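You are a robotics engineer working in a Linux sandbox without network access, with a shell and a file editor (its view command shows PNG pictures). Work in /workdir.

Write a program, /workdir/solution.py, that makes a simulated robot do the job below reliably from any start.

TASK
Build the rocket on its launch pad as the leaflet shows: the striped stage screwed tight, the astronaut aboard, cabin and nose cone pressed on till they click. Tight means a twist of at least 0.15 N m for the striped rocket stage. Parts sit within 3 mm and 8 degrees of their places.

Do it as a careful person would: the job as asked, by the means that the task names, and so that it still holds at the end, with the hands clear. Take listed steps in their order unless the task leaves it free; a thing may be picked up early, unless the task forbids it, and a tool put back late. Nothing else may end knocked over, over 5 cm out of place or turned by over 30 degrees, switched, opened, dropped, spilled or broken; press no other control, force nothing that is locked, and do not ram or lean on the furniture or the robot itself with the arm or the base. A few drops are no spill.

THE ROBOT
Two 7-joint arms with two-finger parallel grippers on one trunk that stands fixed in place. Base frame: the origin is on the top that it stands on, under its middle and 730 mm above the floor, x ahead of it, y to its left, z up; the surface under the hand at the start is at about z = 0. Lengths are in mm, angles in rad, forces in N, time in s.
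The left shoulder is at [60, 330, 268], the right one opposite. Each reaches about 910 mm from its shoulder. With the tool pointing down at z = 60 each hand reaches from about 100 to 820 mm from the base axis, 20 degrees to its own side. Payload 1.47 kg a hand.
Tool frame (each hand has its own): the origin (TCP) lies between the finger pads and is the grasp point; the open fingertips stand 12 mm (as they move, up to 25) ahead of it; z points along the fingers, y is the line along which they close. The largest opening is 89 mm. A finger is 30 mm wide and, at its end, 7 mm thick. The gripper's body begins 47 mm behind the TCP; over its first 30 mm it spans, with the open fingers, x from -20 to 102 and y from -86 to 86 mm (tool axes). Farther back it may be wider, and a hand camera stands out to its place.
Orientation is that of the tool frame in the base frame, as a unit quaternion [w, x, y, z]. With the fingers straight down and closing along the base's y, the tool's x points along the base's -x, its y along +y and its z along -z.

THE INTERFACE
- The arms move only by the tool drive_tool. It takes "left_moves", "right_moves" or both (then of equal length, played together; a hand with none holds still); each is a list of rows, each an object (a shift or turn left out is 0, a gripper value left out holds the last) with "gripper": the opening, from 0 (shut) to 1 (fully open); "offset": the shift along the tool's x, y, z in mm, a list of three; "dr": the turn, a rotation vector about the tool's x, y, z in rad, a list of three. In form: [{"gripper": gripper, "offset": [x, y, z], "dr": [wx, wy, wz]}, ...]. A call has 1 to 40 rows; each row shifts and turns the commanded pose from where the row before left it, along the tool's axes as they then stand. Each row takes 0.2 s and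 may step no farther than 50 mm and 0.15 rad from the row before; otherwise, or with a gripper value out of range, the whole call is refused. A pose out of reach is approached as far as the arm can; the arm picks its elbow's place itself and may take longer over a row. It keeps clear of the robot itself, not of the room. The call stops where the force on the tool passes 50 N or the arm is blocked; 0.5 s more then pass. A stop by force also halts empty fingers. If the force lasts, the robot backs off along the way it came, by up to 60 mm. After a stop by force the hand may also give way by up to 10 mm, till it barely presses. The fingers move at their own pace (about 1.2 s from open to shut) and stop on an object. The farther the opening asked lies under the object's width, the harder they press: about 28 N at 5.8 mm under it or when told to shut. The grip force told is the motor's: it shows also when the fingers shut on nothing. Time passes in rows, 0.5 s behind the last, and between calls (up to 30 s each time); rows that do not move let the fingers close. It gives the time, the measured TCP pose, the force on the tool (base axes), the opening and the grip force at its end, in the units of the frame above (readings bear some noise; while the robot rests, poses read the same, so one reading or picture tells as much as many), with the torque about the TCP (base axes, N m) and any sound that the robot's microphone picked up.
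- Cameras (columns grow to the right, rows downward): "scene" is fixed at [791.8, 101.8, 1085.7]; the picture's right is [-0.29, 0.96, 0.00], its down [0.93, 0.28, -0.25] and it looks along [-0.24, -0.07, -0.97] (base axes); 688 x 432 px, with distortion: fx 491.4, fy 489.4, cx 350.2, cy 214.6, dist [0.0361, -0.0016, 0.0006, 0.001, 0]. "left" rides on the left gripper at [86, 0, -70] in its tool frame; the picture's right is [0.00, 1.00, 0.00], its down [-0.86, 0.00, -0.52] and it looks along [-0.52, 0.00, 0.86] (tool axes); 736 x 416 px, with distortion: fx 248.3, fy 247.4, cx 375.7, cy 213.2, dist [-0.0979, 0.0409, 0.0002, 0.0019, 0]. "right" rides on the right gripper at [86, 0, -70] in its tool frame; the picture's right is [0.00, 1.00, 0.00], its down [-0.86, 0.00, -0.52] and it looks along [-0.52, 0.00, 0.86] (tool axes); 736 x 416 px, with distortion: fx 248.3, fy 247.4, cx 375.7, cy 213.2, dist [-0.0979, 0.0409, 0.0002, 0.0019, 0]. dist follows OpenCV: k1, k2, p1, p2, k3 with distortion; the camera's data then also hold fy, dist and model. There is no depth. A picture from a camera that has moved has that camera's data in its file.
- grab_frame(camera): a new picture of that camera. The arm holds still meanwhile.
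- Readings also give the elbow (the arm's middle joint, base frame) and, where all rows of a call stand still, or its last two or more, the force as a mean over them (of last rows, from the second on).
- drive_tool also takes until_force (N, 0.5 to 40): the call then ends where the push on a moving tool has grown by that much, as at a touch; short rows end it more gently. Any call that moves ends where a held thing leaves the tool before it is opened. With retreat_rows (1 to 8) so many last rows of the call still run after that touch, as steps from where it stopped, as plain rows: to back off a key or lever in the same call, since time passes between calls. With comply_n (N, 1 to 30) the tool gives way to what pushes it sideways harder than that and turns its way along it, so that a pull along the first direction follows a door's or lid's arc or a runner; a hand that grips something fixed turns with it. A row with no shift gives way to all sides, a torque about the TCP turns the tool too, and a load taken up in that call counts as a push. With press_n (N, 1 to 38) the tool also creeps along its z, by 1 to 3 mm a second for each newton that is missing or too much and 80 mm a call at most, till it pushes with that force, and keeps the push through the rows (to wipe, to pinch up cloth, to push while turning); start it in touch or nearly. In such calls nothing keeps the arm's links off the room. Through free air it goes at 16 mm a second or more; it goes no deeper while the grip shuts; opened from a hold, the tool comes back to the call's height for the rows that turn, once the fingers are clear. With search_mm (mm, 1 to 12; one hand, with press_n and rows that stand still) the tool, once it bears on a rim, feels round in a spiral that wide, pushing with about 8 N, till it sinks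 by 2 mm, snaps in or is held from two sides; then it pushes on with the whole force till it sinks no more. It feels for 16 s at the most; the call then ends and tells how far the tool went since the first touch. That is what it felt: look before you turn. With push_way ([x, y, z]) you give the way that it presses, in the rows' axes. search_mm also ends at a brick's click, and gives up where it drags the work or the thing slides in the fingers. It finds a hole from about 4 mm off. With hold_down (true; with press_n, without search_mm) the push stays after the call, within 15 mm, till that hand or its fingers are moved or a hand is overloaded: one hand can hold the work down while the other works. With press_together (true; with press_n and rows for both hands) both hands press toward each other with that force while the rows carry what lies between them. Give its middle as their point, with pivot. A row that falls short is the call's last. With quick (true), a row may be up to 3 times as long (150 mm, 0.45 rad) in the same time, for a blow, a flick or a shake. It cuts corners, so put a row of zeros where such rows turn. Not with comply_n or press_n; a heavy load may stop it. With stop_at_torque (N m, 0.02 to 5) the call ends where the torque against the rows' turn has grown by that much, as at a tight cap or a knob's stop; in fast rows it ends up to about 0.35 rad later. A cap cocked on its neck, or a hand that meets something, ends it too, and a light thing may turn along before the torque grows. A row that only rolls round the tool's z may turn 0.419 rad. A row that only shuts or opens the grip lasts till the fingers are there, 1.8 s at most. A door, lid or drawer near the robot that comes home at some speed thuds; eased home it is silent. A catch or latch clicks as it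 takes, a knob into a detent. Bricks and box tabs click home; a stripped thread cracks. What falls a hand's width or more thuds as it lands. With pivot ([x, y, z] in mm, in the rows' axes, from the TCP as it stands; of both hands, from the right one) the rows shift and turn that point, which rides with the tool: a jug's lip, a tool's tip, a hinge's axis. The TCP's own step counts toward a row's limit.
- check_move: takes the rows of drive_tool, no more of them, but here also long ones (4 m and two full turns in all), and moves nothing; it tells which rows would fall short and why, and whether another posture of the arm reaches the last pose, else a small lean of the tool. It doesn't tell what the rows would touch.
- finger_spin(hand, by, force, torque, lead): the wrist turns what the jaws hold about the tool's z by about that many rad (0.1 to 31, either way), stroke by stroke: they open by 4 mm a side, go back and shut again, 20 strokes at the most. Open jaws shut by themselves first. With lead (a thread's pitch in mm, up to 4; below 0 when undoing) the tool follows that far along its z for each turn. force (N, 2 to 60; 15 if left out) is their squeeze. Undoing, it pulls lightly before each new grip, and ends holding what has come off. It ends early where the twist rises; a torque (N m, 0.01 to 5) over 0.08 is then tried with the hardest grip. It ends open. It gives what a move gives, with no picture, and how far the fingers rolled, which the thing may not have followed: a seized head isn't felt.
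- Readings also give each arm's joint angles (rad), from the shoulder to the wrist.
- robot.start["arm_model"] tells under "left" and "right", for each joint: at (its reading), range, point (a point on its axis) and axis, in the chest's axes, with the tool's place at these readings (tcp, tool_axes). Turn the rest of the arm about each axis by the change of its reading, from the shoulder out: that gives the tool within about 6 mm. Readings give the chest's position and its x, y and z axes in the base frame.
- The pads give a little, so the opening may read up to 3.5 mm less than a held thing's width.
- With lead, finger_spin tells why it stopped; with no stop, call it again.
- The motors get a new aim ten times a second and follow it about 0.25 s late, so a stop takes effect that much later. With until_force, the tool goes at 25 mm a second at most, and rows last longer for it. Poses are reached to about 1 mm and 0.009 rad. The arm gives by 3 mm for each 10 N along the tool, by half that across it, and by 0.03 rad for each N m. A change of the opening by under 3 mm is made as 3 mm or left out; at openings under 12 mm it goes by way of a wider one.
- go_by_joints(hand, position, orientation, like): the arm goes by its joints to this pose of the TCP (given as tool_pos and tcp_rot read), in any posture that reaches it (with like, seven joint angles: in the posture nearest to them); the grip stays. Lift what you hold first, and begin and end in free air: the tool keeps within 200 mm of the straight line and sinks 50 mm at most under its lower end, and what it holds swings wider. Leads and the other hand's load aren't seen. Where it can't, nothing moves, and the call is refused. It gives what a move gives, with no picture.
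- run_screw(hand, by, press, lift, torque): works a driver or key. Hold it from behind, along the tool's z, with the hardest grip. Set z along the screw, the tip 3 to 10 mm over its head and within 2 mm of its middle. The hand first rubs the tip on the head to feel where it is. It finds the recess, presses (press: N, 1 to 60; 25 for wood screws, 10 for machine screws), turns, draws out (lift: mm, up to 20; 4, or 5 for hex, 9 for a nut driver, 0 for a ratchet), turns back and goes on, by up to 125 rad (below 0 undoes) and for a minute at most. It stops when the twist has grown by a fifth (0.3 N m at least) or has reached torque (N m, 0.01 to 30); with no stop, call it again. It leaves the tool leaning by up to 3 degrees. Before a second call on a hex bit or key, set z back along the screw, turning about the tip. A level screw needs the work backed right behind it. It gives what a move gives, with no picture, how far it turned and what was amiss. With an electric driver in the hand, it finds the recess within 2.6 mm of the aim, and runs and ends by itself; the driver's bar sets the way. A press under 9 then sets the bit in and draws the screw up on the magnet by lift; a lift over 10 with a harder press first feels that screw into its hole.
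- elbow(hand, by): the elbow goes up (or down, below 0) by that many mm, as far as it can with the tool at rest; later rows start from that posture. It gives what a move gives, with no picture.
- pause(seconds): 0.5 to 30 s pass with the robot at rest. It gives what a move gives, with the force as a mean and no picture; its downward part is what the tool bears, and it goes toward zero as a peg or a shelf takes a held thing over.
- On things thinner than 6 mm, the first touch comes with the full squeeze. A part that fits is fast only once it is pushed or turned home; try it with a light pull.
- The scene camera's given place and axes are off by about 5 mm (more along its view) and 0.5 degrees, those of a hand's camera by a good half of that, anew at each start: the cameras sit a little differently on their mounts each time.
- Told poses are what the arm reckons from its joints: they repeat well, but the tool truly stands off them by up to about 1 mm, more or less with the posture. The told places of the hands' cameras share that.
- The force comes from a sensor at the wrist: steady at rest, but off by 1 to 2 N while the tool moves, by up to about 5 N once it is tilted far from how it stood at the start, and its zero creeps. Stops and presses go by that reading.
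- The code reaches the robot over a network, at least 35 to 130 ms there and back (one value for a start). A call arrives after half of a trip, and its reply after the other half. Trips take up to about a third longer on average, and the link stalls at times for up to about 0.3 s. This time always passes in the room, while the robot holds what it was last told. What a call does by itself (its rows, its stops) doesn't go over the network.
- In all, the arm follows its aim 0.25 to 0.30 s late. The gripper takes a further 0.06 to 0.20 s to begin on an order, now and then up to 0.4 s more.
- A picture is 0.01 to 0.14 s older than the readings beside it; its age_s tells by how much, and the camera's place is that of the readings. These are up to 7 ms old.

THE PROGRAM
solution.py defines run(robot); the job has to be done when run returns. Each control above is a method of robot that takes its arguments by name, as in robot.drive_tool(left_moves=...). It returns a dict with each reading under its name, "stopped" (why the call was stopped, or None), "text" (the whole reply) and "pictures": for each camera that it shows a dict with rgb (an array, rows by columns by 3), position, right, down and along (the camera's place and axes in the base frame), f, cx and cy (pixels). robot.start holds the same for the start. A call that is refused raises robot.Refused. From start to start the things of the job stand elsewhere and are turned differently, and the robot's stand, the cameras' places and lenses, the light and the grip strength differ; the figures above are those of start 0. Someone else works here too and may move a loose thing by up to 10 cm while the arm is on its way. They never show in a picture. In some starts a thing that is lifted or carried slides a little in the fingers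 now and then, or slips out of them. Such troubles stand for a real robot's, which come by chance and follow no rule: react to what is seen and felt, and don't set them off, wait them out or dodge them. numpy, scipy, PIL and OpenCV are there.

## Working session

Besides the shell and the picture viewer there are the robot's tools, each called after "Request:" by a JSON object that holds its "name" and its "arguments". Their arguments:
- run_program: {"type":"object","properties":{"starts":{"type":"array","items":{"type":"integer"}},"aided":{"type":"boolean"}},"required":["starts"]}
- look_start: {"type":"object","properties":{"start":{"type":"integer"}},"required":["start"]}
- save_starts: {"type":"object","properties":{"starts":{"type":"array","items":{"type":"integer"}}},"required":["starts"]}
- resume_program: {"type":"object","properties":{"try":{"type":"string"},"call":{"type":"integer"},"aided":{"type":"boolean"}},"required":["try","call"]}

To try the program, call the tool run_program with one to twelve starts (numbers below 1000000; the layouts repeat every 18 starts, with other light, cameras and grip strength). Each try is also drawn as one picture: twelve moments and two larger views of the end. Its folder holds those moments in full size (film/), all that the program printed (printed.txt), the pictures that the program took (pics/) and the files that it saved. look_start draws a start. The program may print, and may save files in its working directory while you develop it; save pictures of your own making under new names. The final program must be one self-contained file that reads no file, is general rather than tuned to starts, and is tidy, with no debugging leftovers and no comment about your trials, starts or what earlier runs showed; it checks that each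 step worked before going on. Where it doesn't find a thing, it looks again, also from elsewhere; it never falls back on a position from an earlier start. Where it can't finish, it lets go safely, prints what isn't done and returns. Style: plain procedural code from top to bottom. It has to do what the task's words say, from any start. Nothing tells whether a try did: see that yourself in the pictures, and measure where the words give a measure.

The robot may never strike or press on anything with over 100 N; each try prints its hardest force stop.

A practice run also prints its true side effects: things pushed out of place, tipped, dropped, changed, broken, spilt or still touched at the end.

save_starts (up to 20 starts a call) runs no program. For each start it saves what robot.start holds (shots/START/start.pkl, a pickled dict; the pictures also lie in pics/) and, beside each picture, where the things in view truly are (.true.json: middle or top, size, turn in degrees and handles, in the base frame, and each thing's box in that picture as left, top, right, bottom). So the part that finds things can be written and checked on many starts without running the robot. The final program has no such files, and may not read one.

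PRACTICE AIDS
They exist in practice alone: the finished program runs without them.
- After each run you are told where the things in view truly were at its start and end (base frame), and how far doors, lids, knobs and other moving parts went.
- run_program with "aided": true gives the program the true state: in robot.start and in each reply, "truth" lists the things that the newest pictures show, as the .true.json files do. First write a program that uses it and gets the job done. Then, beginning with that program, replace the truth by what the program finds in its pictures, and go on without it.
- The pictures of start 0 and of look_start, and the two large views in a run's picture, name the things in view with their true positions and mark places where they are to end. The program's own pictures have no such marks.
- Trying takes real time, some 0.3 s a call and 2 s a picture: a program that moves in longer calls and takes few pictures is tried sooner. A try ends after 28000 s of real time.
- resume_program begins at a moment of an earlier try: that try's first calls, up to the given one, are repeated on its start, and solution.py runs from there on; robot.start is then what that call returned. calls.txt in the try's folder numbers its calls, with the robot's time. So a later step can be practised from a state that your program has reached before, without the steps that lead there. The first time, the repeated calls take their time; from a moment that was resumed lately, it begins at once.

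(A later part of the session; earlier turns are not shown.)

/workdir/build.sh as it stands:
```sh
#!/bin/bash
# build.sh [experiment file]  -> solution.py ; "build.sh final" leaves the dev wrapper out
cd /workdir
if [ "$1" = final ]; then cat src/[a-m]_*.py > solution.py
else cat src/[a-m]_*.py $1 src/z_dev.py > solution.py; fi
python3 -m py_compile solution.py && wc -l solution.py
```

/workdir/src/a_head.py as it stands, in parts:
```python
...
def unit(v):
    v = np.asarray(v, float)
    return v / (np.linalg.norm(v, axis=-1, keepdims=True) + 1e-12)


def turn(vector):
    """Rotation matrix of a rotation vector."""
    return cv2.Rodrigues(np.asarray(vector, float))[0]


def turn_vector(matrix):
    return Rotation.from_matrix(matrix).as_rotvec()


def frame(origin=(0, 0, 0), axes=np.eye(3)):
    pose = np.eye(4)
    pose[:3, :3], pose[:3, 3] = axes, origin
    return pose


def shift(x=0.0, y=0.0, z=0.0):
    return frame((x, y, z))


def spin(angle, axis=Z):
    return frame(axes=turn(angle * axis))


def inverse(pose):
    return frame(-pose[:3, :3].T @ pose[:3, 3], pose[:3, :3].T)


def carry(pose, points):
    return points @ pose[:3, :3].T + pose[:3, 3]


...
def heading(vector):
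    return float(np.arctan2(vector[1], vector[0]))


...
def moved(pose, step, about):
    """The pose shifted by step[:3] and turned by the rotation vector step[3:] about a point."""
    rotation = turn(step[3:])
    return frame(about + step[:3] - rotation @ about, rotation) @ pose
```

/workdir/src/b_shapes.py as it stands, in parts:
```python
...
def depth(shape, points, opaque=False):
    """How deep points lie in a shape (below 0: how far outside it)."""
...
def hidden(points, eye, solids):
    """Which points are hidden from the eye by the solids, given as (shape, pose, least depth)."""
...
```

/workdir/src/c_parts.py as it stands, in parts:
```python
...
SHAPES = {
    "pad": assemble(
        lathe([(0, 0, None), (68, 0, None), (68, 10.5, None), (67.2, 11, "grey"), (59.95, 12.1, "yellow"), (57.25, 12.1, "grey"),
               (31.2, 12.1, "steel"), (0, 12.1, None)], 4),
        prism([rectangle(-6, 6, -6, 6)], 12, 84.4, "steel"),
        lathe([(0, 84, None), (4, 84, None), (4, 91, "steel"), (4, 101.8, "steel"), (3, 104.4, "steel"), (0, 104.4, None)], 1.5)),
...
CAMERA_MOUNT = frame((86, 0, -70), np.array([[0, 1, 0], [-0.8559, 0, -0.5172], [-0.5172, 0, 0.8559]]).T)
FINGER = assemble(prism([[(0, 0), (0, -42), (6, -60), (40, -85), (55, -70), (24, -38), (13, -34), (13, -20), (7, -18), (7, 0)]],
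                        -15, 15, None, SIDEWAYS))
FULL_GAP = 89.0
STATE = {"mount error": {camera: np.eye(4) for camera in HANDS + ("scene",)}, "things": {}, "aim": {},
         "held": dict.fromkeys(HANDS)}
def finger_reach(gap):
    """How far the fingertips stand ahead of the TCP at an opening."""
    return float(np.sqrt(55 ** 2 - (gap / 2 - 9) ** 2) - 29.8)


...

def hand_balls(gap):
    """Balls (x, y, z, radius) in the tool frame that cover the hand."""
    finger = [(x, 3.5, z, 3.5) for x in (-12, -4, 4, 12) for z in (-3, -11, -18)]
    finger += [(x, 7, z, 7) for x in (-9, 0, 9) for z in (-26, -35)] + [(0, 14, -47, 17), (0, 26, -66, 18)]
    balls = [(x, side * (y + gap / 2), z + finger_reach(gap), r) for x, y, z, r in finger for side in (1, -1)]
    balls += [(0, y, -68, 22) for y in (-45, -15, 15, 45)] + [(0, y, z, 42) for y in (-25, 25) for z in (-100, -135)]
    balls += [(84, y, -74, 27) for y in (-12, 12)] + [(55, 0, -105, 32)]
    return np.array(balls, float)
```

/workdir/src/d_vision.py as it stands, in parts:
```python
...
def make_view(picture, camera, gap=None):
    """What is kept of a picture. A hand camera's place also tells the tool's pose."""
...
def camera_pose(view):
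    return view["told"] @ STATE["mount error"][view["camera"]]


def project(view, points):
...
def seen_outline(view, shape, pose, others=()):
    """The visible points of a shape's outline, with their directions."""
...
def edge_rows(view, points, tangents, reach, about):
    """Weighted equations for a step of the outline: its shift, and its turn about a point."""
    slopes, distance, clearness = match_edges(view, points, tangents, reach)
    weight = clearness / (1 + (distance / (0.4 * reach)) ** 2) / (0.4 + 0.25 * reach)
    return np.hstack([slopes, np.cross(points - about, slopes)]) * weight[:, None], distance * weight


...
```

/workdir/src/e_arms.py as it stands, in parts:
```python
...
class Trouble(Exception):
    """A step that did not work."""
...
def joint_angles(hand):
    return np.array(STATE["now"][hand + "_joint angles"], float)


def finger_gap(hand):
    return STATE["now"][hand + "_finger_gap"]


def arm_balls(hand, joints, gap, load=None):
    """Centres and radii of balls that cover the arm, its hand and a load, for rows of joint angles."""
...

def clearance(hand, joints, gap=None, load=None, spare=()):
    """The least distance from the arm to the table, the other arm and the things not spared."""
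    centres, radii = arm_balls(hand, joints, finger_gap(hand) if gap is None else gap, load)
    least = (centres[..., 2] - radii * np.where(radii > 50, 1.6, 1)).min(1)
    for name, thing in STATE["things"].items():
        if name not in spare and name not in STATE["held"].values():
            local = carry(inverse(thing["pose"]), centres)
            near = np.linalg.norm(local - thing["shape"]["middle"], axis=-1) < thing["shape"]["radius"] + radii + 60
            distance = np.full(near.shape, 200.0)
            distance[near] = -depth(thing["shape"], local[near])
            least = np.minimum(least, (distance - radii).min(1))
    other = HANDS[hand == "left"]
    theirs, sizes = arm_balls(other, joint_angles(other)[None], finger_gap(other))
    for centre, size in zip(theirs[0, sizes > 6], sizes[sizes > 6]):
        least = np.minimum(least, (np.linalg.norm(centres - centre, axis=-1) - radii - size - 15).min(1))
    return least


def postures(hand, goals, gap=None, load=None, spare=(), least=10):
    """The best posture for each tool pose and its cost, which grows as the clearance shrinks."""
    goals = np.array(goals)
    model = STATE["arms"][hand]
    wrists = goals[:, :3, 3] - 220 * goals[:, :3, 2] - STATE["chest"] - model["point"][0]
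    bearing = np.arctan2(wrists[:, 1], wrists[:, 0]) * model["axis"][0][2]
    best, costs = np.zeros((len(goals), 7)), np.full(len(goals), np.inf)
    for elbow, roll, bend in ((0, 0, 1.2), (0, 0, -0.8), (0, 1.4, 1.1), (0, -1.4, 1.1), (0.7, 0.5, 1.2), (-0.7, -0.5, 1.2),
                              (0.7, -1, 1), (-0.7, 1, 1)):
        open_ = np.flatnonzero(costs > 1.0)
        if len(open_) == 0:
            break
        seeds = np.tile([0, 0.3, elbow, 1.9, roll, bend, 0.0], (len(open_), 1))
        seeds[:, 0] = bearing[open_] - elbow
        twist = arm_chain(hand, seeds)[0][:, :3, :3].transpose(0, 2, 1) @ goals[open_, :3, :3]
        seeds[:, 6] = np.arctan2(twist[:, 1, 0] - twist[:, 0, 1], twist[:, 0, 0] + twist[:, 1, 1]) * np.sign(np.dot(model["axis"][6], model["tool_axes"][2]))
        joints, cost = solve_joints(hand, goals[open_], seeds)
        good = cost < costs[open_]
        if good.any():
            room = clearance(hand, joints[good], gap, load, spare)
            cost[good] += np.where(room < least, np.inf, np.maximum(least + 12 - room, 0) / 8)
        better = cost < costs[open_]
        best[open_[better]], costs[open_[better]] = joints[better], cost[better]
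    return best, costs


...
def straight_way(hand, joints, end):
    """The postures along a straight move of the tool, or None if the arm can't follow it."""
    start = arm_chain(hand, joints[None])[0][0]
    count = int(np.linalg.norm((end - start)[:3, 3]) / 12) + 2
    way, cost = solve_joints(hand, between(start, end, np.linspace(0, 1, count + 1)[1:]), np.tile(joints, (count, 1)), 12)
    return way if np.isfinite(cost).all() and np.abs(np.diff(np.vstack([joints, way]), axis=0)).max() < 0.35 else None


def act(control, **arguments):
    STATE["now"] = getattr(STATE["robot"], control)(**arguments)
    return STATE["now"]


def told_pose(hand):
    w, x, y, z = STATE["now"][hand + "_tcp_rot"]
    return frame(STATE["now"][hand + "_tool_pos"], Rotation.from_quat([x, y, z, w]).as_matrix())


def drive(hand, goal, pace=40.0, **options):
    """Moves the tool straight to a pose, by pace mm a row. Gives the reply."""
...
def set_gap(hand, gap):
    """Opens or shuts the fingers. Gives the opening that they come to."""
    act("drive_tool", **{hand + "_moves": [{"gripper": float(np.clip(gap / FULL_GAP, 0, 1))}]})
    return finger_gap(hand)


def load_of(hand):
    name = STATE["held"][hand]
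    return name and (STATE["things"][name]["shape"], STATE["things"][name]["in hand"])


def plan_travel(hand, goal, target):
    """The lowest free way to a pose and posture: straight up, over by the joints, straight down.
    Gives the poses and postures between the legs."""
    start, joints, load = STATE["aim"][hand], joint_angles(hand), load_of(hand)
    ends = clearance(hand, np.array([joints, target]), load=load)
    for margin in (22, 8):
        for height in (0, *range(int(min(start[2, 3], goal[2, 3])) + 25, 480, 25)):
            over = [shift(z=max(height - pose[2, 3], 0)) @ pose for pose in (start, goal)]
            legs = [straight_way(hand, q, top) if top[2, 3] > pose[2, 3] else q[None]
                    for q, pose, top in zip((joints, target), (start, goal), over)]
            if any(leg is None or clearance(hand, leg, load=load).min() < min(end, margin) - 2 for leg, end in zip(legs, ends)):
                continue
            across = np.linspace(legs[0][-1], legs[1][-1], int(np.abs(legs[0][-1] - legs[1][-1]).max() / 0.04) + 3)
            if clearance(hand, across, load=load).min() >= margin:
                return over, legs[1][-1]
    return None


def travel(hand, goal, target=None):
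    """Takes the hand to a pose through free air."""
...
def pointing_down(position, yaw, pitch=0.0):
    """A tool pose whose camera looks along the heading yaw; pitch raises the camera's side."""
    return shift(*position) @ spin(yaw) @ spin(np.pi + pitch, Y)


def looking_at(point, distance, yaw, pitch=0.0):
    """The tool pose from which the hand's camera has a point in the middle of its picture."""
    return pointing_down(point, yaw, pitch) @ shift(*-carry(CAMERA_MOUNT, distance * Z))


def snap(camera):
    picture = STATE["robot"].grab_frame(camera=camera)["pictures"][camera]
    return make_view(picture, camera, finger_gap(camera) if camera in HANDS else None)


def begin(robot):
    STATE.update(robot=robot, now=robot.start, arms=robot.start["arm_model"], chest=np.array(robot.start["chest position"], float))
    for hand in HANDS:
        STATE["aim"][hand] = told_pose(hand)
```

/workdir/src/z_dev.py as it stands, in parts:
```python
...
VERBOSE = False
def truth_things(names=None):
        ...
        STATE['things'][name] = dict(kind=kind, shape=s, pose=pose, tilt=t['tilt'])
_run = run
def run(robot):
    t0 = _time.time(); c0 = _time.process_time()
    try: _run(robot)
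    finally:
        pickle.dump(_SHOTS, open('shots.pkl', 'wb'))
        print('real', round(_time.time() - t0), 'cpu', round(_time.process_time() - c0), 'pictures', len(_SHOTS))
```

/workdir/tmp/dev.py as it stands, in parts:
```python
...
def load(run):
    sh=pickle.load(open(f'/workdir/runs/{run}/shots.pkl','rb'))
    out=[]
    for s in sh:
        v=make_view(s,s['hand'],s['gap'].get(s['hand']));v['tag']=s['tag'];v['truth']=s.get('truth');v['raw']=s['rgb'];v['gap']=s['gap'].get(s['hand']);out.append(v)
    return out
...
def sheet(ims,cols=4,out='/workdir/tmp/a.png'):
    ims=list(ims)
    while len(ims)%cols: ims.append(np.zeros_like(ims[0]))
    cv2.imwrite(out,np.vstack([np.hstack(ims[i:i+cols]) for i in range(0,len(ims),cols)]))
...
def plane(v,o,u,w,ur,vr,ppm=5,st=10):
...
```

```bash
cd /workdir; cat > src/f_look.py <<'E'


# ------------------------------------------------------------------------------------- looking

def pose_of(name):
    return STATE["things"][name]["pose"]


def middle_of(name):
    return carry(pose_of(name), STATE["things"][name]["shape"]["middle"])


def solids(but=(), near=None, within=400):
    """The things that may hide something, as hidden() takes them."""
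    return [(thing["shape"], thing["pose"], 0.5) for name, thing in STATE["things"].items()
            if name not in but and (near is None or np.linalg.norm(middle_of(name) - near) < within + thing["shape"]["radius"])]


def calibrate(hand, views):
    """Finds how a hand's camera sits on its mount, from views of the pad from several sides."""
    pad = STATE["things"]["pad"]
    slack = np.r_[20, 20, 0.7, 0.002, 0.002, 0.5, 4, 4, 4, 0.008, 0.008, 0.008, [0.3] * 3 * len(views)]
    gone = np.zeros(len(slack))
    for reach in (12, 8, 5, 3, 2, 2, 1.5, 1.5):
        origin, rows, values = pad["pose"][:3, 3], [np.diag(1 / slack)], [-gone / slack]
        for k, view in enumerate(views):
            camera, own = camera_pose(view), slice(12 + 3 * k, 15 + 3 * k)
            points, tangents = seen_outline(view, pad["shape"], pad["pose"], solids(["pad"], origin, 150))
            block, value = edge_rows(view, points + gone[own], tangents, reach, origin)
            along, about = block[:, :3], block[:, 3:] + np.cross(origin - camera[:3, 3], block[:, :3])
            rows.append(np.hstack([block, -along @ camera[:3, :3], -about @ camera[:3, :3], np.zeros((len(block), 3 * len(views)))]))
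            rows[-1][:, own] = along
            values.append(value)
        step = np.linalg.lstsq(np.vstack(rows), np.concatenate(values), rcond=None)[0]
        pad["pose"], gone = moved(pad["pose"], step[:6], origin), gone + step
        STATE["mount error"][hand] = STATE["mount error"][hand] @ frame(step[6:9], turn(step[9:12]))


def visit(hand, choices, least=15):
    """Goes to the easiest of some tool poses. Gives its index, or None if none can be reached."""
    targets, costs = postures(hand, choices, load=load_of(hand), least=least)
    costs += 0.15 * np.abs(targets - joint_angles(hand)).max(1)
    for k in np.argsort(costs)[:5]:
        if np.isfinite(costs[k]) and plan_travel(hand, choices[k], targets[k]):
            travel(hand, choices[k], targets[k])
            return k
    return None


def park(hand):
    """Takes a hand out of the other's way."""
    side = 1 if hand == "left" else -1
    if side * STATE["aim"][hand][1, 3] < 400 or STATE["aim"][hand][2, 3] < 280:
        visit(hand, [pointing_down((x, side * y, z), np.pi + side * 0.3) for x in (340, 400) for y in (430, 480) for z in (320, 380)])


def study_pad(hand):
    """Looks at the pad from all round."""
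    middle = pose_of("pad")[:3, 3] + 40 * Z
    facing = heading(STATE["chest"] + STATE["arms"][hand]["point"][0] - middle)
    views = []
    for turned, distance, pitch in ((-2.0, 260, 0.1), (-1.0, 200, 0.35), (0, 215, -0.15), (1.0, 260, 0.45), (2.0, 215, 0.0)):
        if visit(hand, [looking_at(middle, distance + more, facing + turned * less, pitch) for more in (0, 40) for less in (1, 0.85)]) is not None:
            views.append(snap(hand))
    calibrate(hand, views)
    return views
E
cat > src/x2.py <<'E'

def run(robot):
    global VERBOSE
    begin(robot); truth_things()
    for hand in HANDS:
        park(HANDS[hand == 'left'])
        study_pad(hand)
        e = STATE['mount error'][hand]; p = pose_of('pad')
        print(hand, e[:3, 3], turn_vector(e[:3, :3]) * 1000, 'pad', p[:3, 3], np.degrees(heading(p[:3, 0])), STATE['now']['time_s'])
    park('right')
    c = np.array([520., 120, 300])
    travel('left', pointing_down(c - 60 * Z, np.pi))
    travel('right', looking_at(c, 290, np.pi / 2, -0.95))
    for yaw in (np.pi, np.pi / 2, 1.5 * np.pi):
        travel('left', pointing_down(c - 60 * Z, yaw))
        for g in (89, 45, 4):
            set_gap('left', g); snap('right', 'hand')
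    travel('left', pointing_down(c + 60 * Z, np.pi)); set_gap('left', 89)
    snap('right', 'hand')
    travel('left', pointing_down(c + 60 * Z, np.pi / 2))
    snap('right', 'hand')
    travel('left', pointing_down(c - 60 * Z, np.pi, 1.2))
    snap('right', 'hand')
E
./build.sh src/x2.py
```

```text
771 solution.py
```

Request:
{"name": "run_program", "arguments": {"starts": [0], "aided": true}}

```text
start 0: the program ran to its end; ended at 73 s after 55 calls; force stops 0; side effects: none; picture: runs/007_start0/film.png
truly, at the start (base frame, mm): launch pad middle [457.0, 16.0, 52.0], turned 115.0 degrees; rocket nozzle middle [441.0, -149.0, 12.0], turned -55.0 degrees; slotted tail section middle [431.0, -313.0, 34.0], turned -164.0 degrees; locking ring middle [534.0, -254.0, 17.0], turned 102.0 degrees; rocket fin middle [587.0, 275.0, 43.0], turned 85.0 degrees; rocket fin middle [537.0, 279.0, 43.0], turned 85.0 degrees; rocket fin middle [488.0, 283.0, 43.0], turned 85.0 degrees; rocket fin middle [438.0, 287.0, 43.0], turned 85.0 degrees; astronaut figure middle [451.0, 170.0, 23.0], turned -25.0 degrees; striped rocket stage middle [647.0, -34.0, 29.0], turned 164.0 degrees; rocket cabin middle [592.0, 122.0, 20.0], turned 91.0 degrees; nose cone middle [398.0, 404.0, 31.0], turned -147.0 degrees; toy rocket leaflet middle [174.0, 6.0, 133.0], turned 89.0 degrees; hull board middle [491.0, -296.0, 6.0], turned 88.0 degrees; fin board middle [527.0, 341.0, 17.0], turned 85.0 degrees
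truly, at the end (base frame, mm): launch pad middle [457.0, 16.0, 52.0], turned 115.0 degrees; rocket nozzle middle [441.0, -149.0, 12.0], turned -55.0 degrees; slotted tail section middle [431.0, -313.0, 34.0], turned -164.0 degrees; locking ring middle [534.0, -254.0, 17.0], turned 102.0 degrees; rocket fin middle [587.0, 275.0, 43.0], turned 85.0 degrees; rocket fin middle [537.0, 279.0, 43.0], turned 85.0 degrees; rocket fin middle [488.0, 283.0, 43.0], turned 85.0 degrees; rocket fin middle [438.0, 287.0, 43.0], turned 85.0 degrees; astronaut figure middle [451.0, 170.0, 23.0], turned -25.0 degrees; striped rocket stage middle [647.0, -34.0, 29.0], turned 164.0 degrees; rocket cabin middle [592.0, 122.0, 20.0], turned 91.0 degrees; nose cone middle [398.0, 404.0, 31.0], turned -147.0 degrees; fin board middle [527.0, 341.0, 17.0], turned 85.0 degrees; toy rocket leaflet middle [174.0, 6.0, 133.0], turned 89.0 degrees; hull board middle [491.0, -296.0, 6.0], turned 88.0 degrees
left [0.78 1.22 4.99] [-0.97  4.86 -1.6 ] pad [455.68  15.62  -0.19] 115.72707088912098 12.9
right [-1.53 -1.87  1.08] [-6.26  6.11  0.47] pad [456.19  16.14  -0.17] 114.67266351614043 26.8
real 68 cpu 2 pictures 22
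```

```bash
cd /workdir; cat > tmp/t9.py <<'E'
exec(open('/workdir/tmp/dev.py').read())
sh=load('007_start0');raw=pickle.load(open('/workdir/runs/007_start0/shots.pkl','rb'))
STATE['mount error']=raw[-1]['cal']
ims=[]
for i in (10,12,13,15,16,20):
    v=sh[i];T=raw[i]['aim']['left']
    d=unit(T[:3,3]-camera_pose(v)[:3,3]);L=T[:3,:3].T@d
    u=T[:3,0] if abs(L[1])>abs(L[0]) else T[:3,1]
    ims.append(plane(v,T[:3,3],u,-T[:3,2],(-110,130),(-40,230),ppm=2.2,st=20))
sheet(ims,3)
E
python3 tmp/t9.py
```

```text
(no output)
```

View /workdir/tmp/a.png

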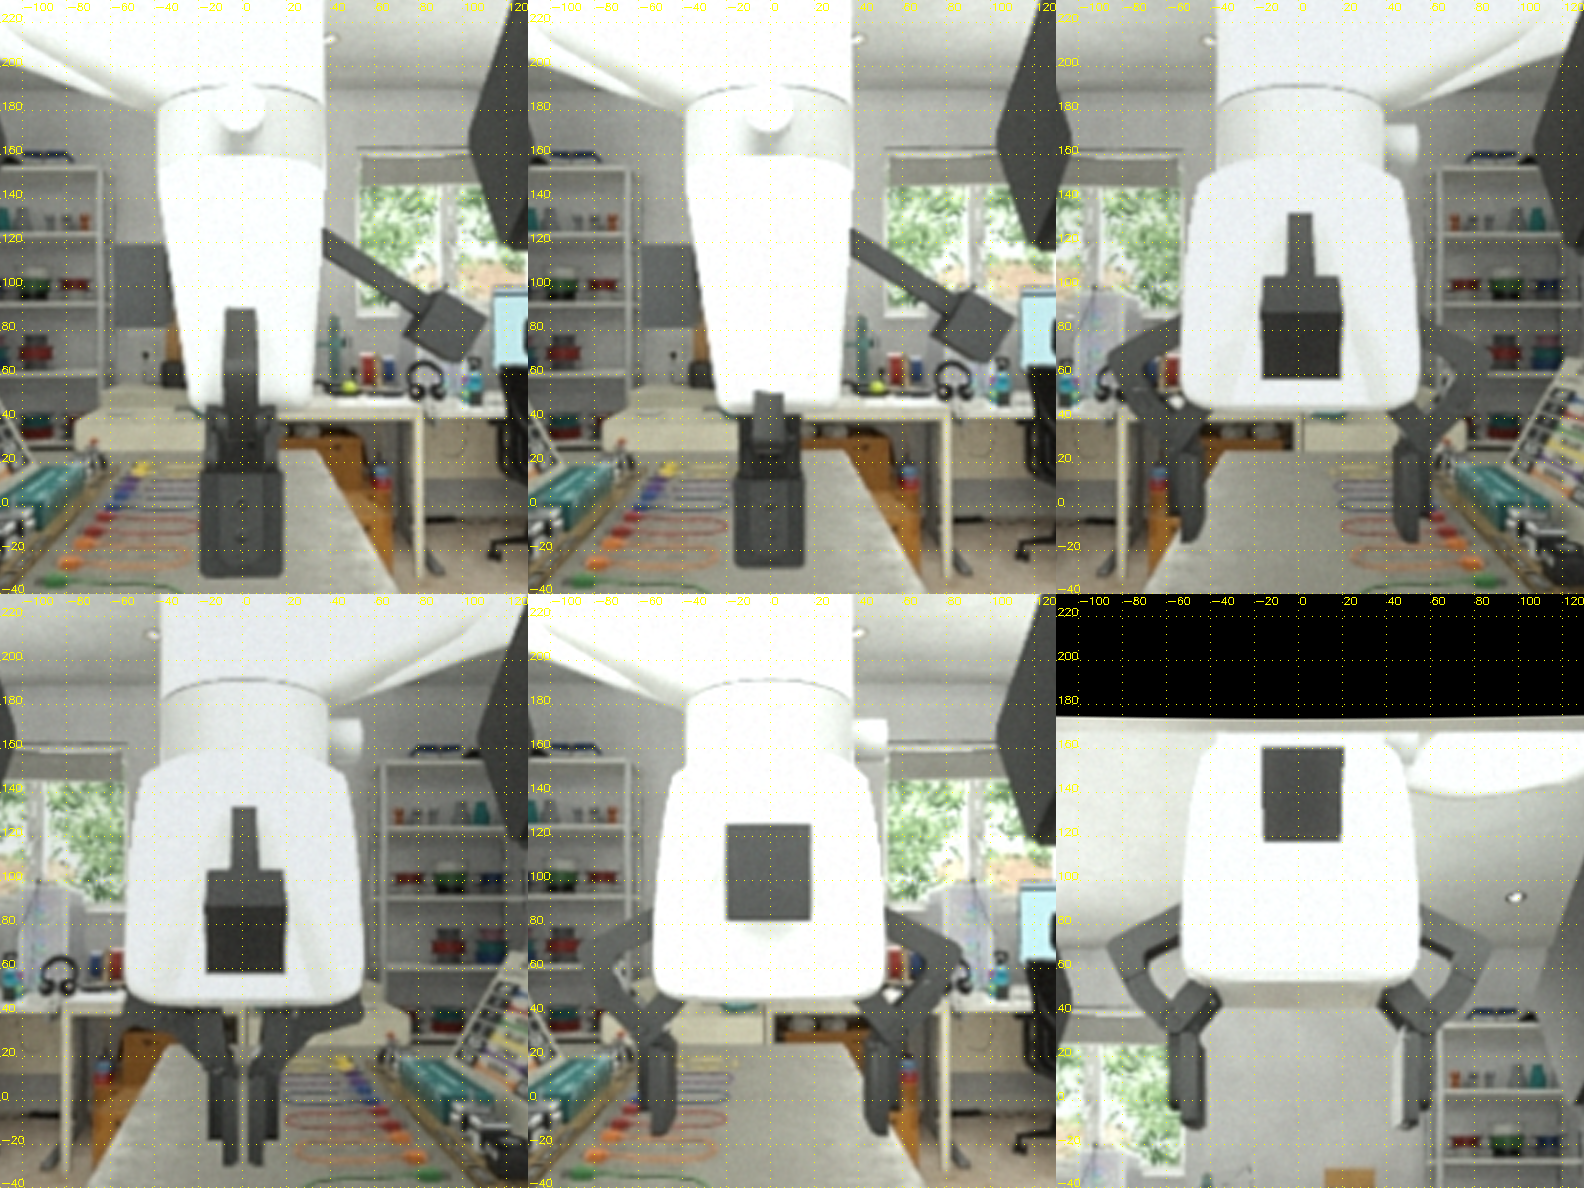

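```bash
cd /workdir; python3 - <<'E'
s=open('src/c_parts.py').read()
i=s.index('def hand_balls')
s=s[:i]+'''def hand_balls(gap):
    """Balls (x, y, z, radius) in the tool frame that cover the hand."""
    finger = [(x, 3.5, z, 3.5) for x in (-11.5, -4, 4, 11.5) for z in (-3.5, -10)]
    finger += [(x, 6.5, z, 7) for x in (-9, 0, 9) for z in (-18, -27, -36)] + [(0, 14, -50, 17), (0, 27, -64, 17), (0, 37, -74, 19)]
    balls = [(x, side * (y + gap / 2), z + finger_reach(gap), r) for x, y, z, r in finger for side in (1, -1)]
    balls += [(x, y, -58, 13) for x in (-12, 12) for y in (-42, -21, 0, 21, 42)] + [(0, y, -82, 31) for y in (-27, 0, 27)]
    balls += [(0, y, z, 41) for y in (-18, 18) for z in (-112, -145)] + [(0, 0, -180, 48)]
    balls += [(92, 0, -81, 25), (68, 0, -98, 14), (50, 0, -110, 14)]
    return np.array(balls, float)
'''
s=s.replace('''[[(0, 0), (0, -42), (6, -60), (40, -85), (55, -70), (24, -38), (13, -34), (13, -20), (7, -18), (7, 0)]]''','''[[(0, 0), (0, -42), (6, -60), (40, -85), (52, -68), (22, -42), (13, -38), (13, -11), (7, -10), (7, 0)]]''')
open('src/c_parts.py','w').write(s)

s=open('src/e_arms.py').read()
a=s.index('def clearance');b=s.index('def postures')
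s=s[:a]+'''def clearances(hand, joints, gap=None, load=None, spare=()):
    """For rows of joint angles, the distances from the arm to the table, to the other arm and to
    each thing that is not spared."""
    centres, radii = arm_balls(hand, joints, finger_gap(hand) if gap is None else gap, load)
    other = HANDS[hand == "left"]
    theirs, sizes = arm_balls(other, joint_angles(other)[None], finger_gap(other))
    apart = [(np.linalg.norm(centres - centre, axis=-1) - radii - size - 15).min(1)
             for centre, size in zip(theirs[0, sizes > 10], sizes[sizes > 10])]
    result = [(centres[..., 2] - radii * np.where(radii > 50, 1.4, 1)).min(1), np.min(apart, 0)]
    for name, thing in STATE["things"].items():
        if name not in spare and name not in STATE["held"].values():
            local = carry(inverse(thing["pose"]), centres)
            near = np.linalg.norm(local - thing["shape"]["middle"], axis=-1) < thing["shape"]["radius"] + radii + 60
            distance = np.full(near.shape, 200.0)
            distance[near] = -depth(thing["shape"], local[near])
            result.append((distance - radii).min(1))
    return np.array(result).T


def clearance(hand, joints, gap=None, load=None, spare=()):
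    return clearances(hand, joints, gap, load, spare).min()


'''+s[b:]
s=s.replace('''            room = clearance(hand, joints[good], gap, load, spare)
            cost[good] += np.where(room < least, np.inf, np.maximum(least + 12 - room, 0) / 8)''','''            room = clearances(hand, joints[good], gap, load, spare)
            cost[good] += np.where(room < least, np.inf, (np.maximum(least + 12 - room, 0) / 8) ** 2).sum(1)''')
s=s.replace('''    ends = clearance(hand, np.array([joints, target]), load=load)
''','''    ends = [clearance(hand, q[None], load=load) for q in (joints, target)]
''').replace("clearance(hand, leg, load=load).min()","clearance(hand, leg, load=load)").replace("clearance(hand, across, load=load).min()","clearance(hand, across, load=load)")
open('src/e_arms.py','w').write(s)

s=open('src/z_dev.py').read()
s=s.replace("_run = run\n",'''def checkpoint(tag):
    import os
    os.makedirs('/workdir/ckpt', exist_ok=True)
    act('pause', seconds=0.5)
    keep = {k: v for k, v in STATE.items() if k not in ('robot', 'now', 'truth')}
    keep['things'] = {n: {k: v for k, v in t.items() if k not in ('shape', 'views')} for n, t in STATE['things'].items()}
    keep['odd'] = {n: t['shape'] for n, t in STATE['things'].items() if t['kind'] not in SHAPES}
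    keep['tag'] = tag
    pickle.dump(keep, open('/workdir/ckpt/%s.pkl' % _key(STATE['now']), 'wb'))
    print('== checkpoint', tag, 'time', STATE['now']['time_s'], 'call', _CALLS[0])
    STATE['calls'] = _CALLS[0]
def _key(r):
    return '%.1f_%.0f_%.0f' % (r['time_s'], r['left_elbow'][0] // 1e9 + r['left_tool_pos'][0], r['right_tool_pos'][0])
def resumed(robot):
    if robot.start['time_s'] < 1: return None
    import glob
    files = glob.glob('/workdir/ckpt/%.1f_*.pkl' % robot.start['time_s'])
    off = lambda f: abs(float(f[:-4].split('_')[1]) - robot.start['left_tool_pos'][0]) + abs(float(f[:-4].split('_')[2]) - robot.start['right_tool_pos'][0])
    keep = pickle.load(open(min(files, key=off), 'rb'))
    STATE.update(keep, robot=robot, now=robot.start)
    for n, t in STATE['things'].items(): t['shape'] = SHAPES.get(t['kind']) or keep['odd'][n]
    return keep['tag']
_CALLS = [0]
class _Counting:
    def __init__(self, robot): self.robot, self.start = robot, robot.start
    def __getattr__(self, name):
        f = getattr(self.robot, name)
        if name == 'Refused': return f
        def call(**a):
            _CALLS[0] += 1
            return f(**a)
        return call
def show(tag, pose, ref=None):
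    p = pose if ref is None else inverse(ref) @ pose
    print('  ', tag, p[:3, 3], 'rot deg', np.degrees(turn_vector(p[:3, :3])))
_run = run
''').replace("try: _run(robot)","try: _run(_Counting(robot))")
open('src/z_dev.py','w').write(s)
E
cat > src/h_grasp.py <<'E'


# ------------------------------------------------------------------------------------ handling

# For each kind of part: the point that the pads take it by, its width there, how far the
# fingertips go past that point, and the tool's leans from the part's axis when it is put on.
GRIPS = {
    "nozzle": ((0, 0, 4), 41.5, 2, (0,)),
    "tail": ((0, 0, 30), 48, 11, (0,)),
    "fin": ((29, 0, 39), 4, 11, (0,)),
    "ring": ((0, 0, 5), 52, 3, (0,)),
    "stage": ((0, 0, 36), 48, 12, (0,)),
    "cabin": ((0, 0, 24), 48, 11, (0,)),
    "astronaut": ((0, 0, 37), 17, 6, (0,)),
    "nose": ((0, 0, 13), 55, 12, (0, 0.7, 0.9, 1.1, 1.3, 1.45)),
}


def grasp_pose(kind, azimuth, lean):
    """A tool pose in the part's frame. A lean above 0 puts the camera nearer to the part's top."""
    point, width, bite, _ = GRIPS[kind]
    return pointing_down(point, azimuth, lean) @ shift(z=bite - finger_reach(width))


def turns_of(kind):
    """The turns about its axis that leave a kind of part as it was."""
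    return {"fin": [0.0], "tail": np.arange(4) * np.pi / 2}.get(kind, np.arange(16) * np.pi / 8)


def refit(name, views, slack=(20, 20, 20, 0.5, 0.5, 0.5), axes=np.eye(3), reaches=(5, 3, 2, 1.5)):
    thing = STATE["things"][name]
    thing["pose"] = fit(thing["shape"], thing["pose"], views, reaches, slack, axes, solids([name], middle_of(name), 150))


def inspect(hand, name):
    """Two close views of a thing, from two sides."""
    middle, views = middle_of(name), []
    facing = heading(STATE["chest"] + STATE["arms"][hand]["point"][0] - middle)
    for side in (1, -1):
        if visit(hand, [looking_at(middle, distance, facing + side * turned, pitch)
                        for distance in (175, 230) for turned in (0.8, 1.4) for pitch in (-0.1, 0.3)]) is not None:
            views.append(snap(hand))
    refit(name, views, reaches=(10, 6, 4, 2.5, 1.5, 1.5))
    return views


def plan_grasp(hand, name, seat):
    """The easiest grasp that also lets the hand put the part on its seat: cost, grasp and posture."""
    thing = STATE["things"][name]
    kind, pose = thing["kind"], thing["pose"]
    _, width, _, leans = GRIPS[kind]
    upright = pose[:3, :3].T @ Z
    azimuths = (0, np.pi) if kind == "fin" else heading(upright) + np.arange(24) * np.pi / 12
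    grasps = [grasp_pose(kind, azimuth, lean) for azimuth in azimuths for lean in leans]
    grasps = [grasp for grasp in grasps if (pose @ grasp)[2, 2] < -0.4]
    if not grasps:
        return np.inf, None, None
    sweep = shift(z=finger_reach(width) - finger_reach(width + 16))
    joints, costs = postures(hand, [pose @ grasp @ sweep for grasp in grasps], width + 16, spare=[name], least=0.3)
    costs += [6 * abs((pose @ grasp)[2, 1]) + 3 * (1 + (pose @ grasp)[2, 2]) for grasp in grasps]
    if kind == "fin":
        costs += [0, 2.5]
    best = np.inf, None, None
    for k in np.argsort(costs)[:8]:
        if costs[k] < best[0]:
            way = straight_way(hand, joints[k], pose @ grasps[k] @ shift(z=-45))
            if way is not None and clearance(hand, way, width + 16, spare=[name]) > 0.3:
                goals = [shift(z=25 * (kind == "nozzle")) @ seat @ spin(angle) @ grasps[k] for angle in turns_of(kind)]
                total = costs[k] + postures(hand, goals, width, spare=[name], least=0.3)[1].min()
                best = min(best, (total, grasps[k], way[-1]), key=lambda plan: plan[0])
    return best


def look_in_hand(hand):
    """Measures how the part sits in the fingers. Gives the view."""
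    view, name = snap(hand), STATE["held"][hand]
    thing, tool = STATE["things"][name], view["tool"]
    expected = thing["pose"] = tool @ thing["in hand"]
    roll = {"fin": 0.004}.get(thing["kind"], 0.1)
    refit(name, [view], (8, 0.5, 8, 0.02, 0.3, roll), tool[:3, :3], (8, 5, 3, 2, 1.5))
    show('in hand, free', inverse(tool) @ thing["pose"] @ inverse(thing["in hand"]))
    if np.abs(carry(thing["pose"], thing["shape"]["corners"]) - carry(expected, thing["shape"]["corners"])).max() < 1.5:
        thing["pose"] = expected
        refit(name, [view], (0.4, 0.2, 0.2, 0.004, 0.005, roll), tool[:3, :3], (2, 1.5))
        show('in hand, tight', inverse(tool) @ thing["pose"] @ inverse(thing["in hand"]))
    thing["in hand"] = inverse(tool) @ thing["pose"]
    return view


def fetch(name, seat):
    """Picks a part up. Gives the hand that holds it."""
    thing = STATE["things"][name]
    width = GRIPS[thing["kind"]][1]
    costs = {}
    for hand in HANDS:
        other = HANDS[hand == "left"]
        costs[hand] = np.linalg.norm(middle_of(name) - STATE["arms"][hand]["point"][0])
    hand = min(costs, key=costs.get)
    park(HANDS[hand == "left"])
    set_gap(hand, FULL_GAP)
    views = inspect(hand, name)
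    show('seen ' + name, thing["pose"])
    cost, grasp, posture = plan_grasp(hand, name, seat)
    if grasp is None:
        raise Trouble(f"no grasp for the {name}")
    print('   grasp cost', cost)
    set_gap(hand, width + 16)
    travel(hand, thing["pose"] @ grasp @ shift(z=-45), posture)
    before = thing["pose"]
    refit(name, views + [snap(hand)] * 2, reaches=(3, 2, 1.5))
    show('close', thing["pose"], before)
    drive(hand, thing["pose"] @ grasp @ shift(z=-25))
    drive(hand, thing["pose"] @ grasp, 5, until_force=8)
    gap = set_gap(hand, 0)
    print('   gripped', name, gap, STATE["now"][hand + "_wrist_force"], STATE["now"][hand + "_gripper_force"])
    STATE["held"][hand], thing["in hand"] = name, inverse(grasp)
    drive(hand, shift(z=35) @ STATE["aim"][hand], 12)
    look_in_hand(hand)
    return hand
E
cat > src/j_build.py <<'E'


# ------------------------------------------------------------------------------------ building

# For each part: the part that guides it, its seat in that part's frame, and how far over the seat it enters.
SEATS = {
    "nozzle": ("pad", shift(z=12), 92),
    "tail": ("pad", shift(z=36), 68),
    "fin": ("tail", shift(13.45, 0, -16), 44),
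    "ring": ("pad", shift(z=80), 24),
    "stage": ("pad", shift(z=90), 14),
    "cabin": ("stage", shift(z=50), 7),
    "astronaut": ("cabin", shift(z=12), 28),
    "nose": ("cabin", shift(z=32.7), 26),
}


def seat_of(kind, angle=0.0):
    base, seat, _ = SEATS[kind]
    return pose_of(base) @ spin(angle) @ seat


def bring(hand, name, slot):
    """Carries the held part over its seat and measures both there. Gives the tool's pose at the seat."""
    thing = STATE["things"][name]
    base, _, entry = SEATS[thing["kind"]]
    angles = turns_of(thing["kind"]) + np.array(slot)
    hovers = [shift(z=entry + 14) @ seat_of(thing["kind"], angle) @ inverse(thing["in hand"]) for angle in angles]
    k = visit(hand, hovers, 3)
    if k is None:
        raise Trouble(f"can't bring the {name} to the rocket")
    view = look_in_hand(hand)
    before = pose_of(base)
    refit(base, [view], (3, 3, 0.15, 0.001, 0.001, 0.01), reaches=(3, 2, 1.5))
    show('base ' + base, inverse(frame(before[:3, 3])) @ pose_of(base) @ inverse(frame(axes=before[:3, :3])))
    return seat_of(thing["kind"], angles[k]) @ inverse(thing["in hand"])


def let_go(hand, pose=None):
    name = STATE["held"][hand]
    thing = STATE["things"][name]
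    thing["pose"] = told_pose(hand) @ thing["in hand"] if pose is None else pose
    set_gap(hand, GRIPS[thing["kind"]][1] + 14)
    STATE["held"][hand] = None
    drive(hand, STATE["aim"][hand] @ shift(z=-45), 15)
E
cat > src/x3.py <<'E'

def put(name, slot=0.0):
    global VERBOSE
    thing = STATE['things'][name]; kind = thing['kind']
    hand = fetch(name, seat_of(kind, slot))
    goal = bring(hand, name, slot)
    VERBOSE = True
    drive(hand, shift(z=SEATS[kind][2] + 3) @ goal, 6)
    end = shift(z=25 if kind == 'nozzle' else -1.5) @ goal
    r = drive(hand, end, 4, until_force=7)
    show('left over', shift(*(told_pose(hand) - goal)[:3, 3]))
    snap(hand)
    if (told_pose(hand) - end)[2, 3] > 4:
        drive(hand, STATE['aim'][hand], press_n=10, search_mm=3)
        show('after search', shift(*(told_pose(hand) - goal)[:3, 3]))
        r = drive(hand, shift(z=(end - STATE['aim'][hand])[2, 3]) @ STATE['aim'][hand], 4, until_force=7)
        show('left over', shift(*(told_pose(hand) - goal)[:3, 3]))
    VERBOSE = False
    seat = goal @ thing['in hand']
    let_go(hand, seat)
    views = [snap(hand)] + inspect(hand, name)
    refit(name, views)
    show('seated ' + name, thing['pose'], seat)

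def run(robot):
    at = resumed(robot)
    if not at:
        begin(robot); truth_things()
        for hand in HANDS:
            park(HANDS[hand == 'left'])
            study_pad(hand)
        checkpoint('calibrated')
    for name, slot in [('nozzle', 0), ('tail', 0), ('fin 1', 0)]:
        print('=====', name)
        put(name, slot)
        checkpoint(name)
E
./build.sh src/x3.py
```

```text
988 solution.py
```

Request:
{"name": "run_program", "arguments": {"starts": [0], "aided": true}}

```text
start 0: the program ran to its end; ended at 147 s after 114 calls; force stops 0; side effects: none; picture: runs/008_start0/film.png
truly, at the start (base frame, mm): launch pad middle [457.0, 16.0, 52.0], turned 115.0 degrees; rocket nozzle middle [441.0, -149.0, 12.0], turned -55.0 degrees; slotted tail section middle [431.0, -313.0, 34.0], turned -164.0 degrees; locking ring middle [534.0, -254.0, 17.0], turned 102.0 degrees; rocket fin middle [587.0, 275.0, 43.0], turned 85.0 degrees; rocket fin middle [537.0, 279.0, 43.0], turned 85.0 degrees; rocket fin middle [488.0, 283.0, 43.0], turned 85.0 degrees; rocket fin middle [438.0, 287.0, 43.0], turned 85.0 degrees; astronaut figure middle [451.0, 170.0, 23.0], turned -25.0 degrees; striped rocket stage middle [647.0, -34.0, 29.0], turned 164.0 degrees; rocket cabin middle [592.0, 122.0, 20.0], turned 91.0 degrees; nose cone middle [398.0, 404.0, 31.0], turned -147.0 degrees; toy rocket leaflet middle [174.0, 6.0, 133.0], turned 89.0 degrees; hull board middle [491.0, -296.0, 6.0], turned 88.0 degrees; fin board middle [527.0, 341.0, 17.0], turned 85.0 degrees
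truly, at the end (base frame, mm): launch pad middle [457.0, 16.0, 52.0], turned 115.0 degrees; rocket nozzle middle [456.0, 16.0, 24.0], turned -67.0 degrees; slotted tail section middle [457.0, 16.0, 58.0], turned -155.0 degrees; locking ring middle [534.0, -254.0, 17.0], turned 102.0 degrees; rocket fin middle [424.0, 1.0, 49.0], turned -155.0 degrees; rocket fin middle [537.0, 279.0, 43.0], turned 85.0 degrees; rocket fin middle [487.0, 283.0, 43.0], turned 85.0 degrees; rocket fin middle [437.0, 287.0, 43.0], turned 85.0 degrees; astronaut figure middle [451.0, 170.0, 23.0], turned -25.0 degrees; striped rocket stage middle [647.0, -34.0, 29.0], turned 164.0 degrees; rocket cabin middle [592.0, 122.0, 20.0], turned 91.0 degrees; nose cone middle [397.0, 404.0, 31.0], turned -148.0 degrees; toy rocket leaflet middle [174.0, 6.0, 133.0], turned 89.0 degrees; hull board middle [491.0, -296.0, 6.0], turned 88.0 degrees; fin board middle [527.0, 341.0, 17.0], turned 85.0 degrees
ed time 28.1 call 23
===== nozzle
   seen nozzle [ 440.1  -149.11    0.11] rot deg [ -0.3    0.04 -59.17]
   grasp cost 4.242587956669798
   close [0.04 0.22 0.01] rot deg [0.28 0.04 4.13]
   gripped nozzle 40.4 [0.2, -0.2, 0.3] 26.7
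   in hand, free [-0.49  0.08 -0.45] rot deg [-0.18  0.22  0.01]
   in hand, tight [-0.62  0.09 -0.28] rot deg [-0.03  0.1   0.03]
   in hand, free [ 0.14 -0.01 -0.18] rot deg [-0.13  0.03  0.02]
   in hand, tight [ 0.03  0.01 -0.07] rot deg [-0.03  0.02  0.02]
   base pad [-0.13 -0.1  -0.  ] rot deg [-0.   -0.    0.08]
   . 51.0 drive_tool right  [456.0, 16.5, 132.4] F [0.2, -0.2, -0.2] gap 40.4 
   . 55.2 drive_tool right {'until_force': 7} [456.2, 16.0, 62.5] F [0.4, 0.0, -0.3] gap 40.4 
   left over [ 0.06 -0.56 25.12] rot deg [0. 0. 0.]
   seated nozzle [ 0.29 -0.5   0.25] rot deg [-0.41 -0.9   6.8 ]
== checkpoint nozzle time 65.3 call 53
===== tail
   seen tail [ 430.25 -313.05   11.82] rot deg [  -0.02    0.15 -164.28]
   grasp cost 0.21648208438794103
   close [ 0.16 -0.11  0.15] rot deg [0.08 0.   0.14]
   gripped tail 47.6 [0.3, -0.2, -0.1] 27.2
   in hand, free [ 0.01  0.15 -0.18] rot deg [ 0.1   0.26 -0.03]
   in hand, tight [-0.04  0.14 -0.12] rot deg [ 0.07  0.16 -0.03]
   in hand, free [-0.01  0.03 -0.04] rot deg [-0.01  0.12 -0.06]
   in hand, tight [-0.03  0.03 -0.02] rot deg [-0.    0.06 -0.04]
   base pad [0.05 0.2  0.02] rot deg [-0.01 -0.    0.09]
   . 89.3 drive_tool right  [456.4, 16.0, 148.9] F [0.3, -0.3, -0.4] gap 47.6 
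   . 93.8 drive_tool right {'until_force': 7} [456.2, 16.3, 78.3] F [-0.6, -0.8, 2.6] gap 47.6 
   left over [ 0.05 -0.04  0.5 ] rot deg [0. 0. 0.]
   seated tail [-0.26 -0.21  0.1 ] rot deg [-0.05  0.13 -0.29]
== checkpoint tail time 103.4 call 83
===== fin 1
   seen fin 1 [584.52 251.04  13.15] rot deg [-1.35  1.95 85.3 ]
   grasp cost 3.3653662604468697
   close [ 0.07  0.3  -0.22] rot deg [ 0.02 -0.12 -0.27]
   gripped fin 1 4.0 [1.4, -0.3, 0.0] 25.8
   in hand, free [ 1.74  0.34 -3.  ] rot deg [-0.11  0.06 -0.01]
   in hand, free [-0.03  0.   -1.36] rot deg [-0.1  -2.15 -0.04]
   base tail [-0.21 -0.59 -0.06] rot deg [-0.    0.01  0.06]
   . 132.9 drive_tool left  [416.2, -2.6, 115.9] F [0.4, 0.4, -0.3] gap 4.0 
   . 136.1 drive_tool left {'until_force': 7} [417.9, -2.0, 69.9] F [1.6, 1.7, 4.0] gap 4.0 
   left over [2.13 0.25 1.72] rot deg [0. 0. 0.]
   seated fin 1 [-0.61 -1.11 -0.71] rot deg [-1.17  1.    0.7 ]
== checkpoint fin 1 time 146.9 call 114
real 166 cpu 6 pictures 37
```

```bash
cd /workdir; cat >> tmp/dev.py <<'E'

def load(run):
    sh=pickle.load(open(glob.glob(f'/workdir/runs/{run}*/shots.pkl')[0],'rb'))
    out=[]
    for s in sh:
        v=make_view(s,s['hand'],s['gap'].get(s['hand']));v.update(tag=s['tag'],truth=s.get('truth'),raw=s['rgb'],gap=s['gap'].get(s['hand']),s=s);out.append(v)
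    if 'cal' in sh[-1]: STATE['mount error']=sh[-1]['cal']
    return out
def kind_of(n): return 'fin' if n[:4]=='fin ' and n[4].isdigit() else n
def ls(sh):
    print(' '.join(f"{i}:{v['camera'][0]}:{v['tag']}@{v['s']['time']:.0f}" for i,v in enumerate(sh)))
def crop(v,at,half=70,size=420,label=''):
    c=project(v,np.array(at,float));k=size/(2*half)
    im=cv2.warpAffine(np.ascontiguousarray(v['raw'][...,::-1]),np.array([[k,0,size/2-k*c[0]],[0,k,size/2-k*c[1]]]),(size,size),flags=cv2.INTER_CUBIC)
    cv2.putText(im,label,(2,12),0,.42,(0,255,255),1);return im
E
cat > tmp/t9.py <<'E'
exec(open('/workdir/tmp/dev.py').read())
sh=load('008');ls(sh)
ims=[]
for i in (28,29,30,31,32,33,34,35,36):
    v=sh[i];p=sh[min(i+1,36)]['s']['things']['fin 1'] if i not in (30,31,32,33) else v['s']['things']['fin 1']
    at=carry(p,SHAPES['fin']['middle']) if i not in (31,32,33) else carry(v['tool'],np.array([0,0,25.]))
    ims.append(crop(v,at,90,480,str(i)))
sheet(ims,3)
E
python3 tmp/t9.py
```

```text
0:l:study_pad@5 1:l:study_pad@6 2:l:study_pad@9 3:l:study_pad@11 4:l:study_pad@13 5:r:study_pad@19 6:r:study_pad@20 7:r:study_pad@23 8:r:study_pad@25 9:r:study_pad@27 10:r:inspect@31 11:r:inspect@33 12:r:fetch@38 13:r:look_in_hand@44 14:r:look_in_hand@49 15:r:put@55 16:r:put@58 17:r:inspect@61 18:r:inspect@64 19:r:inspect@69 20:r:inspect@72 21:r:fetch@76 22:r:look_in_hand@82 23:r:look_in_hand@88 24:r:put@94 25:r:put@96 26:r:inspect@100 27:r:inspect@102 28:l:inspect@110 29:l:inspect@113 30:l:fetch@118 31:l:look_in_hand@124 32:l:look_in_hand@132 33:l:put@136 34:l:put@140 35:l:inspect@143 36:l:inspect@146
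```

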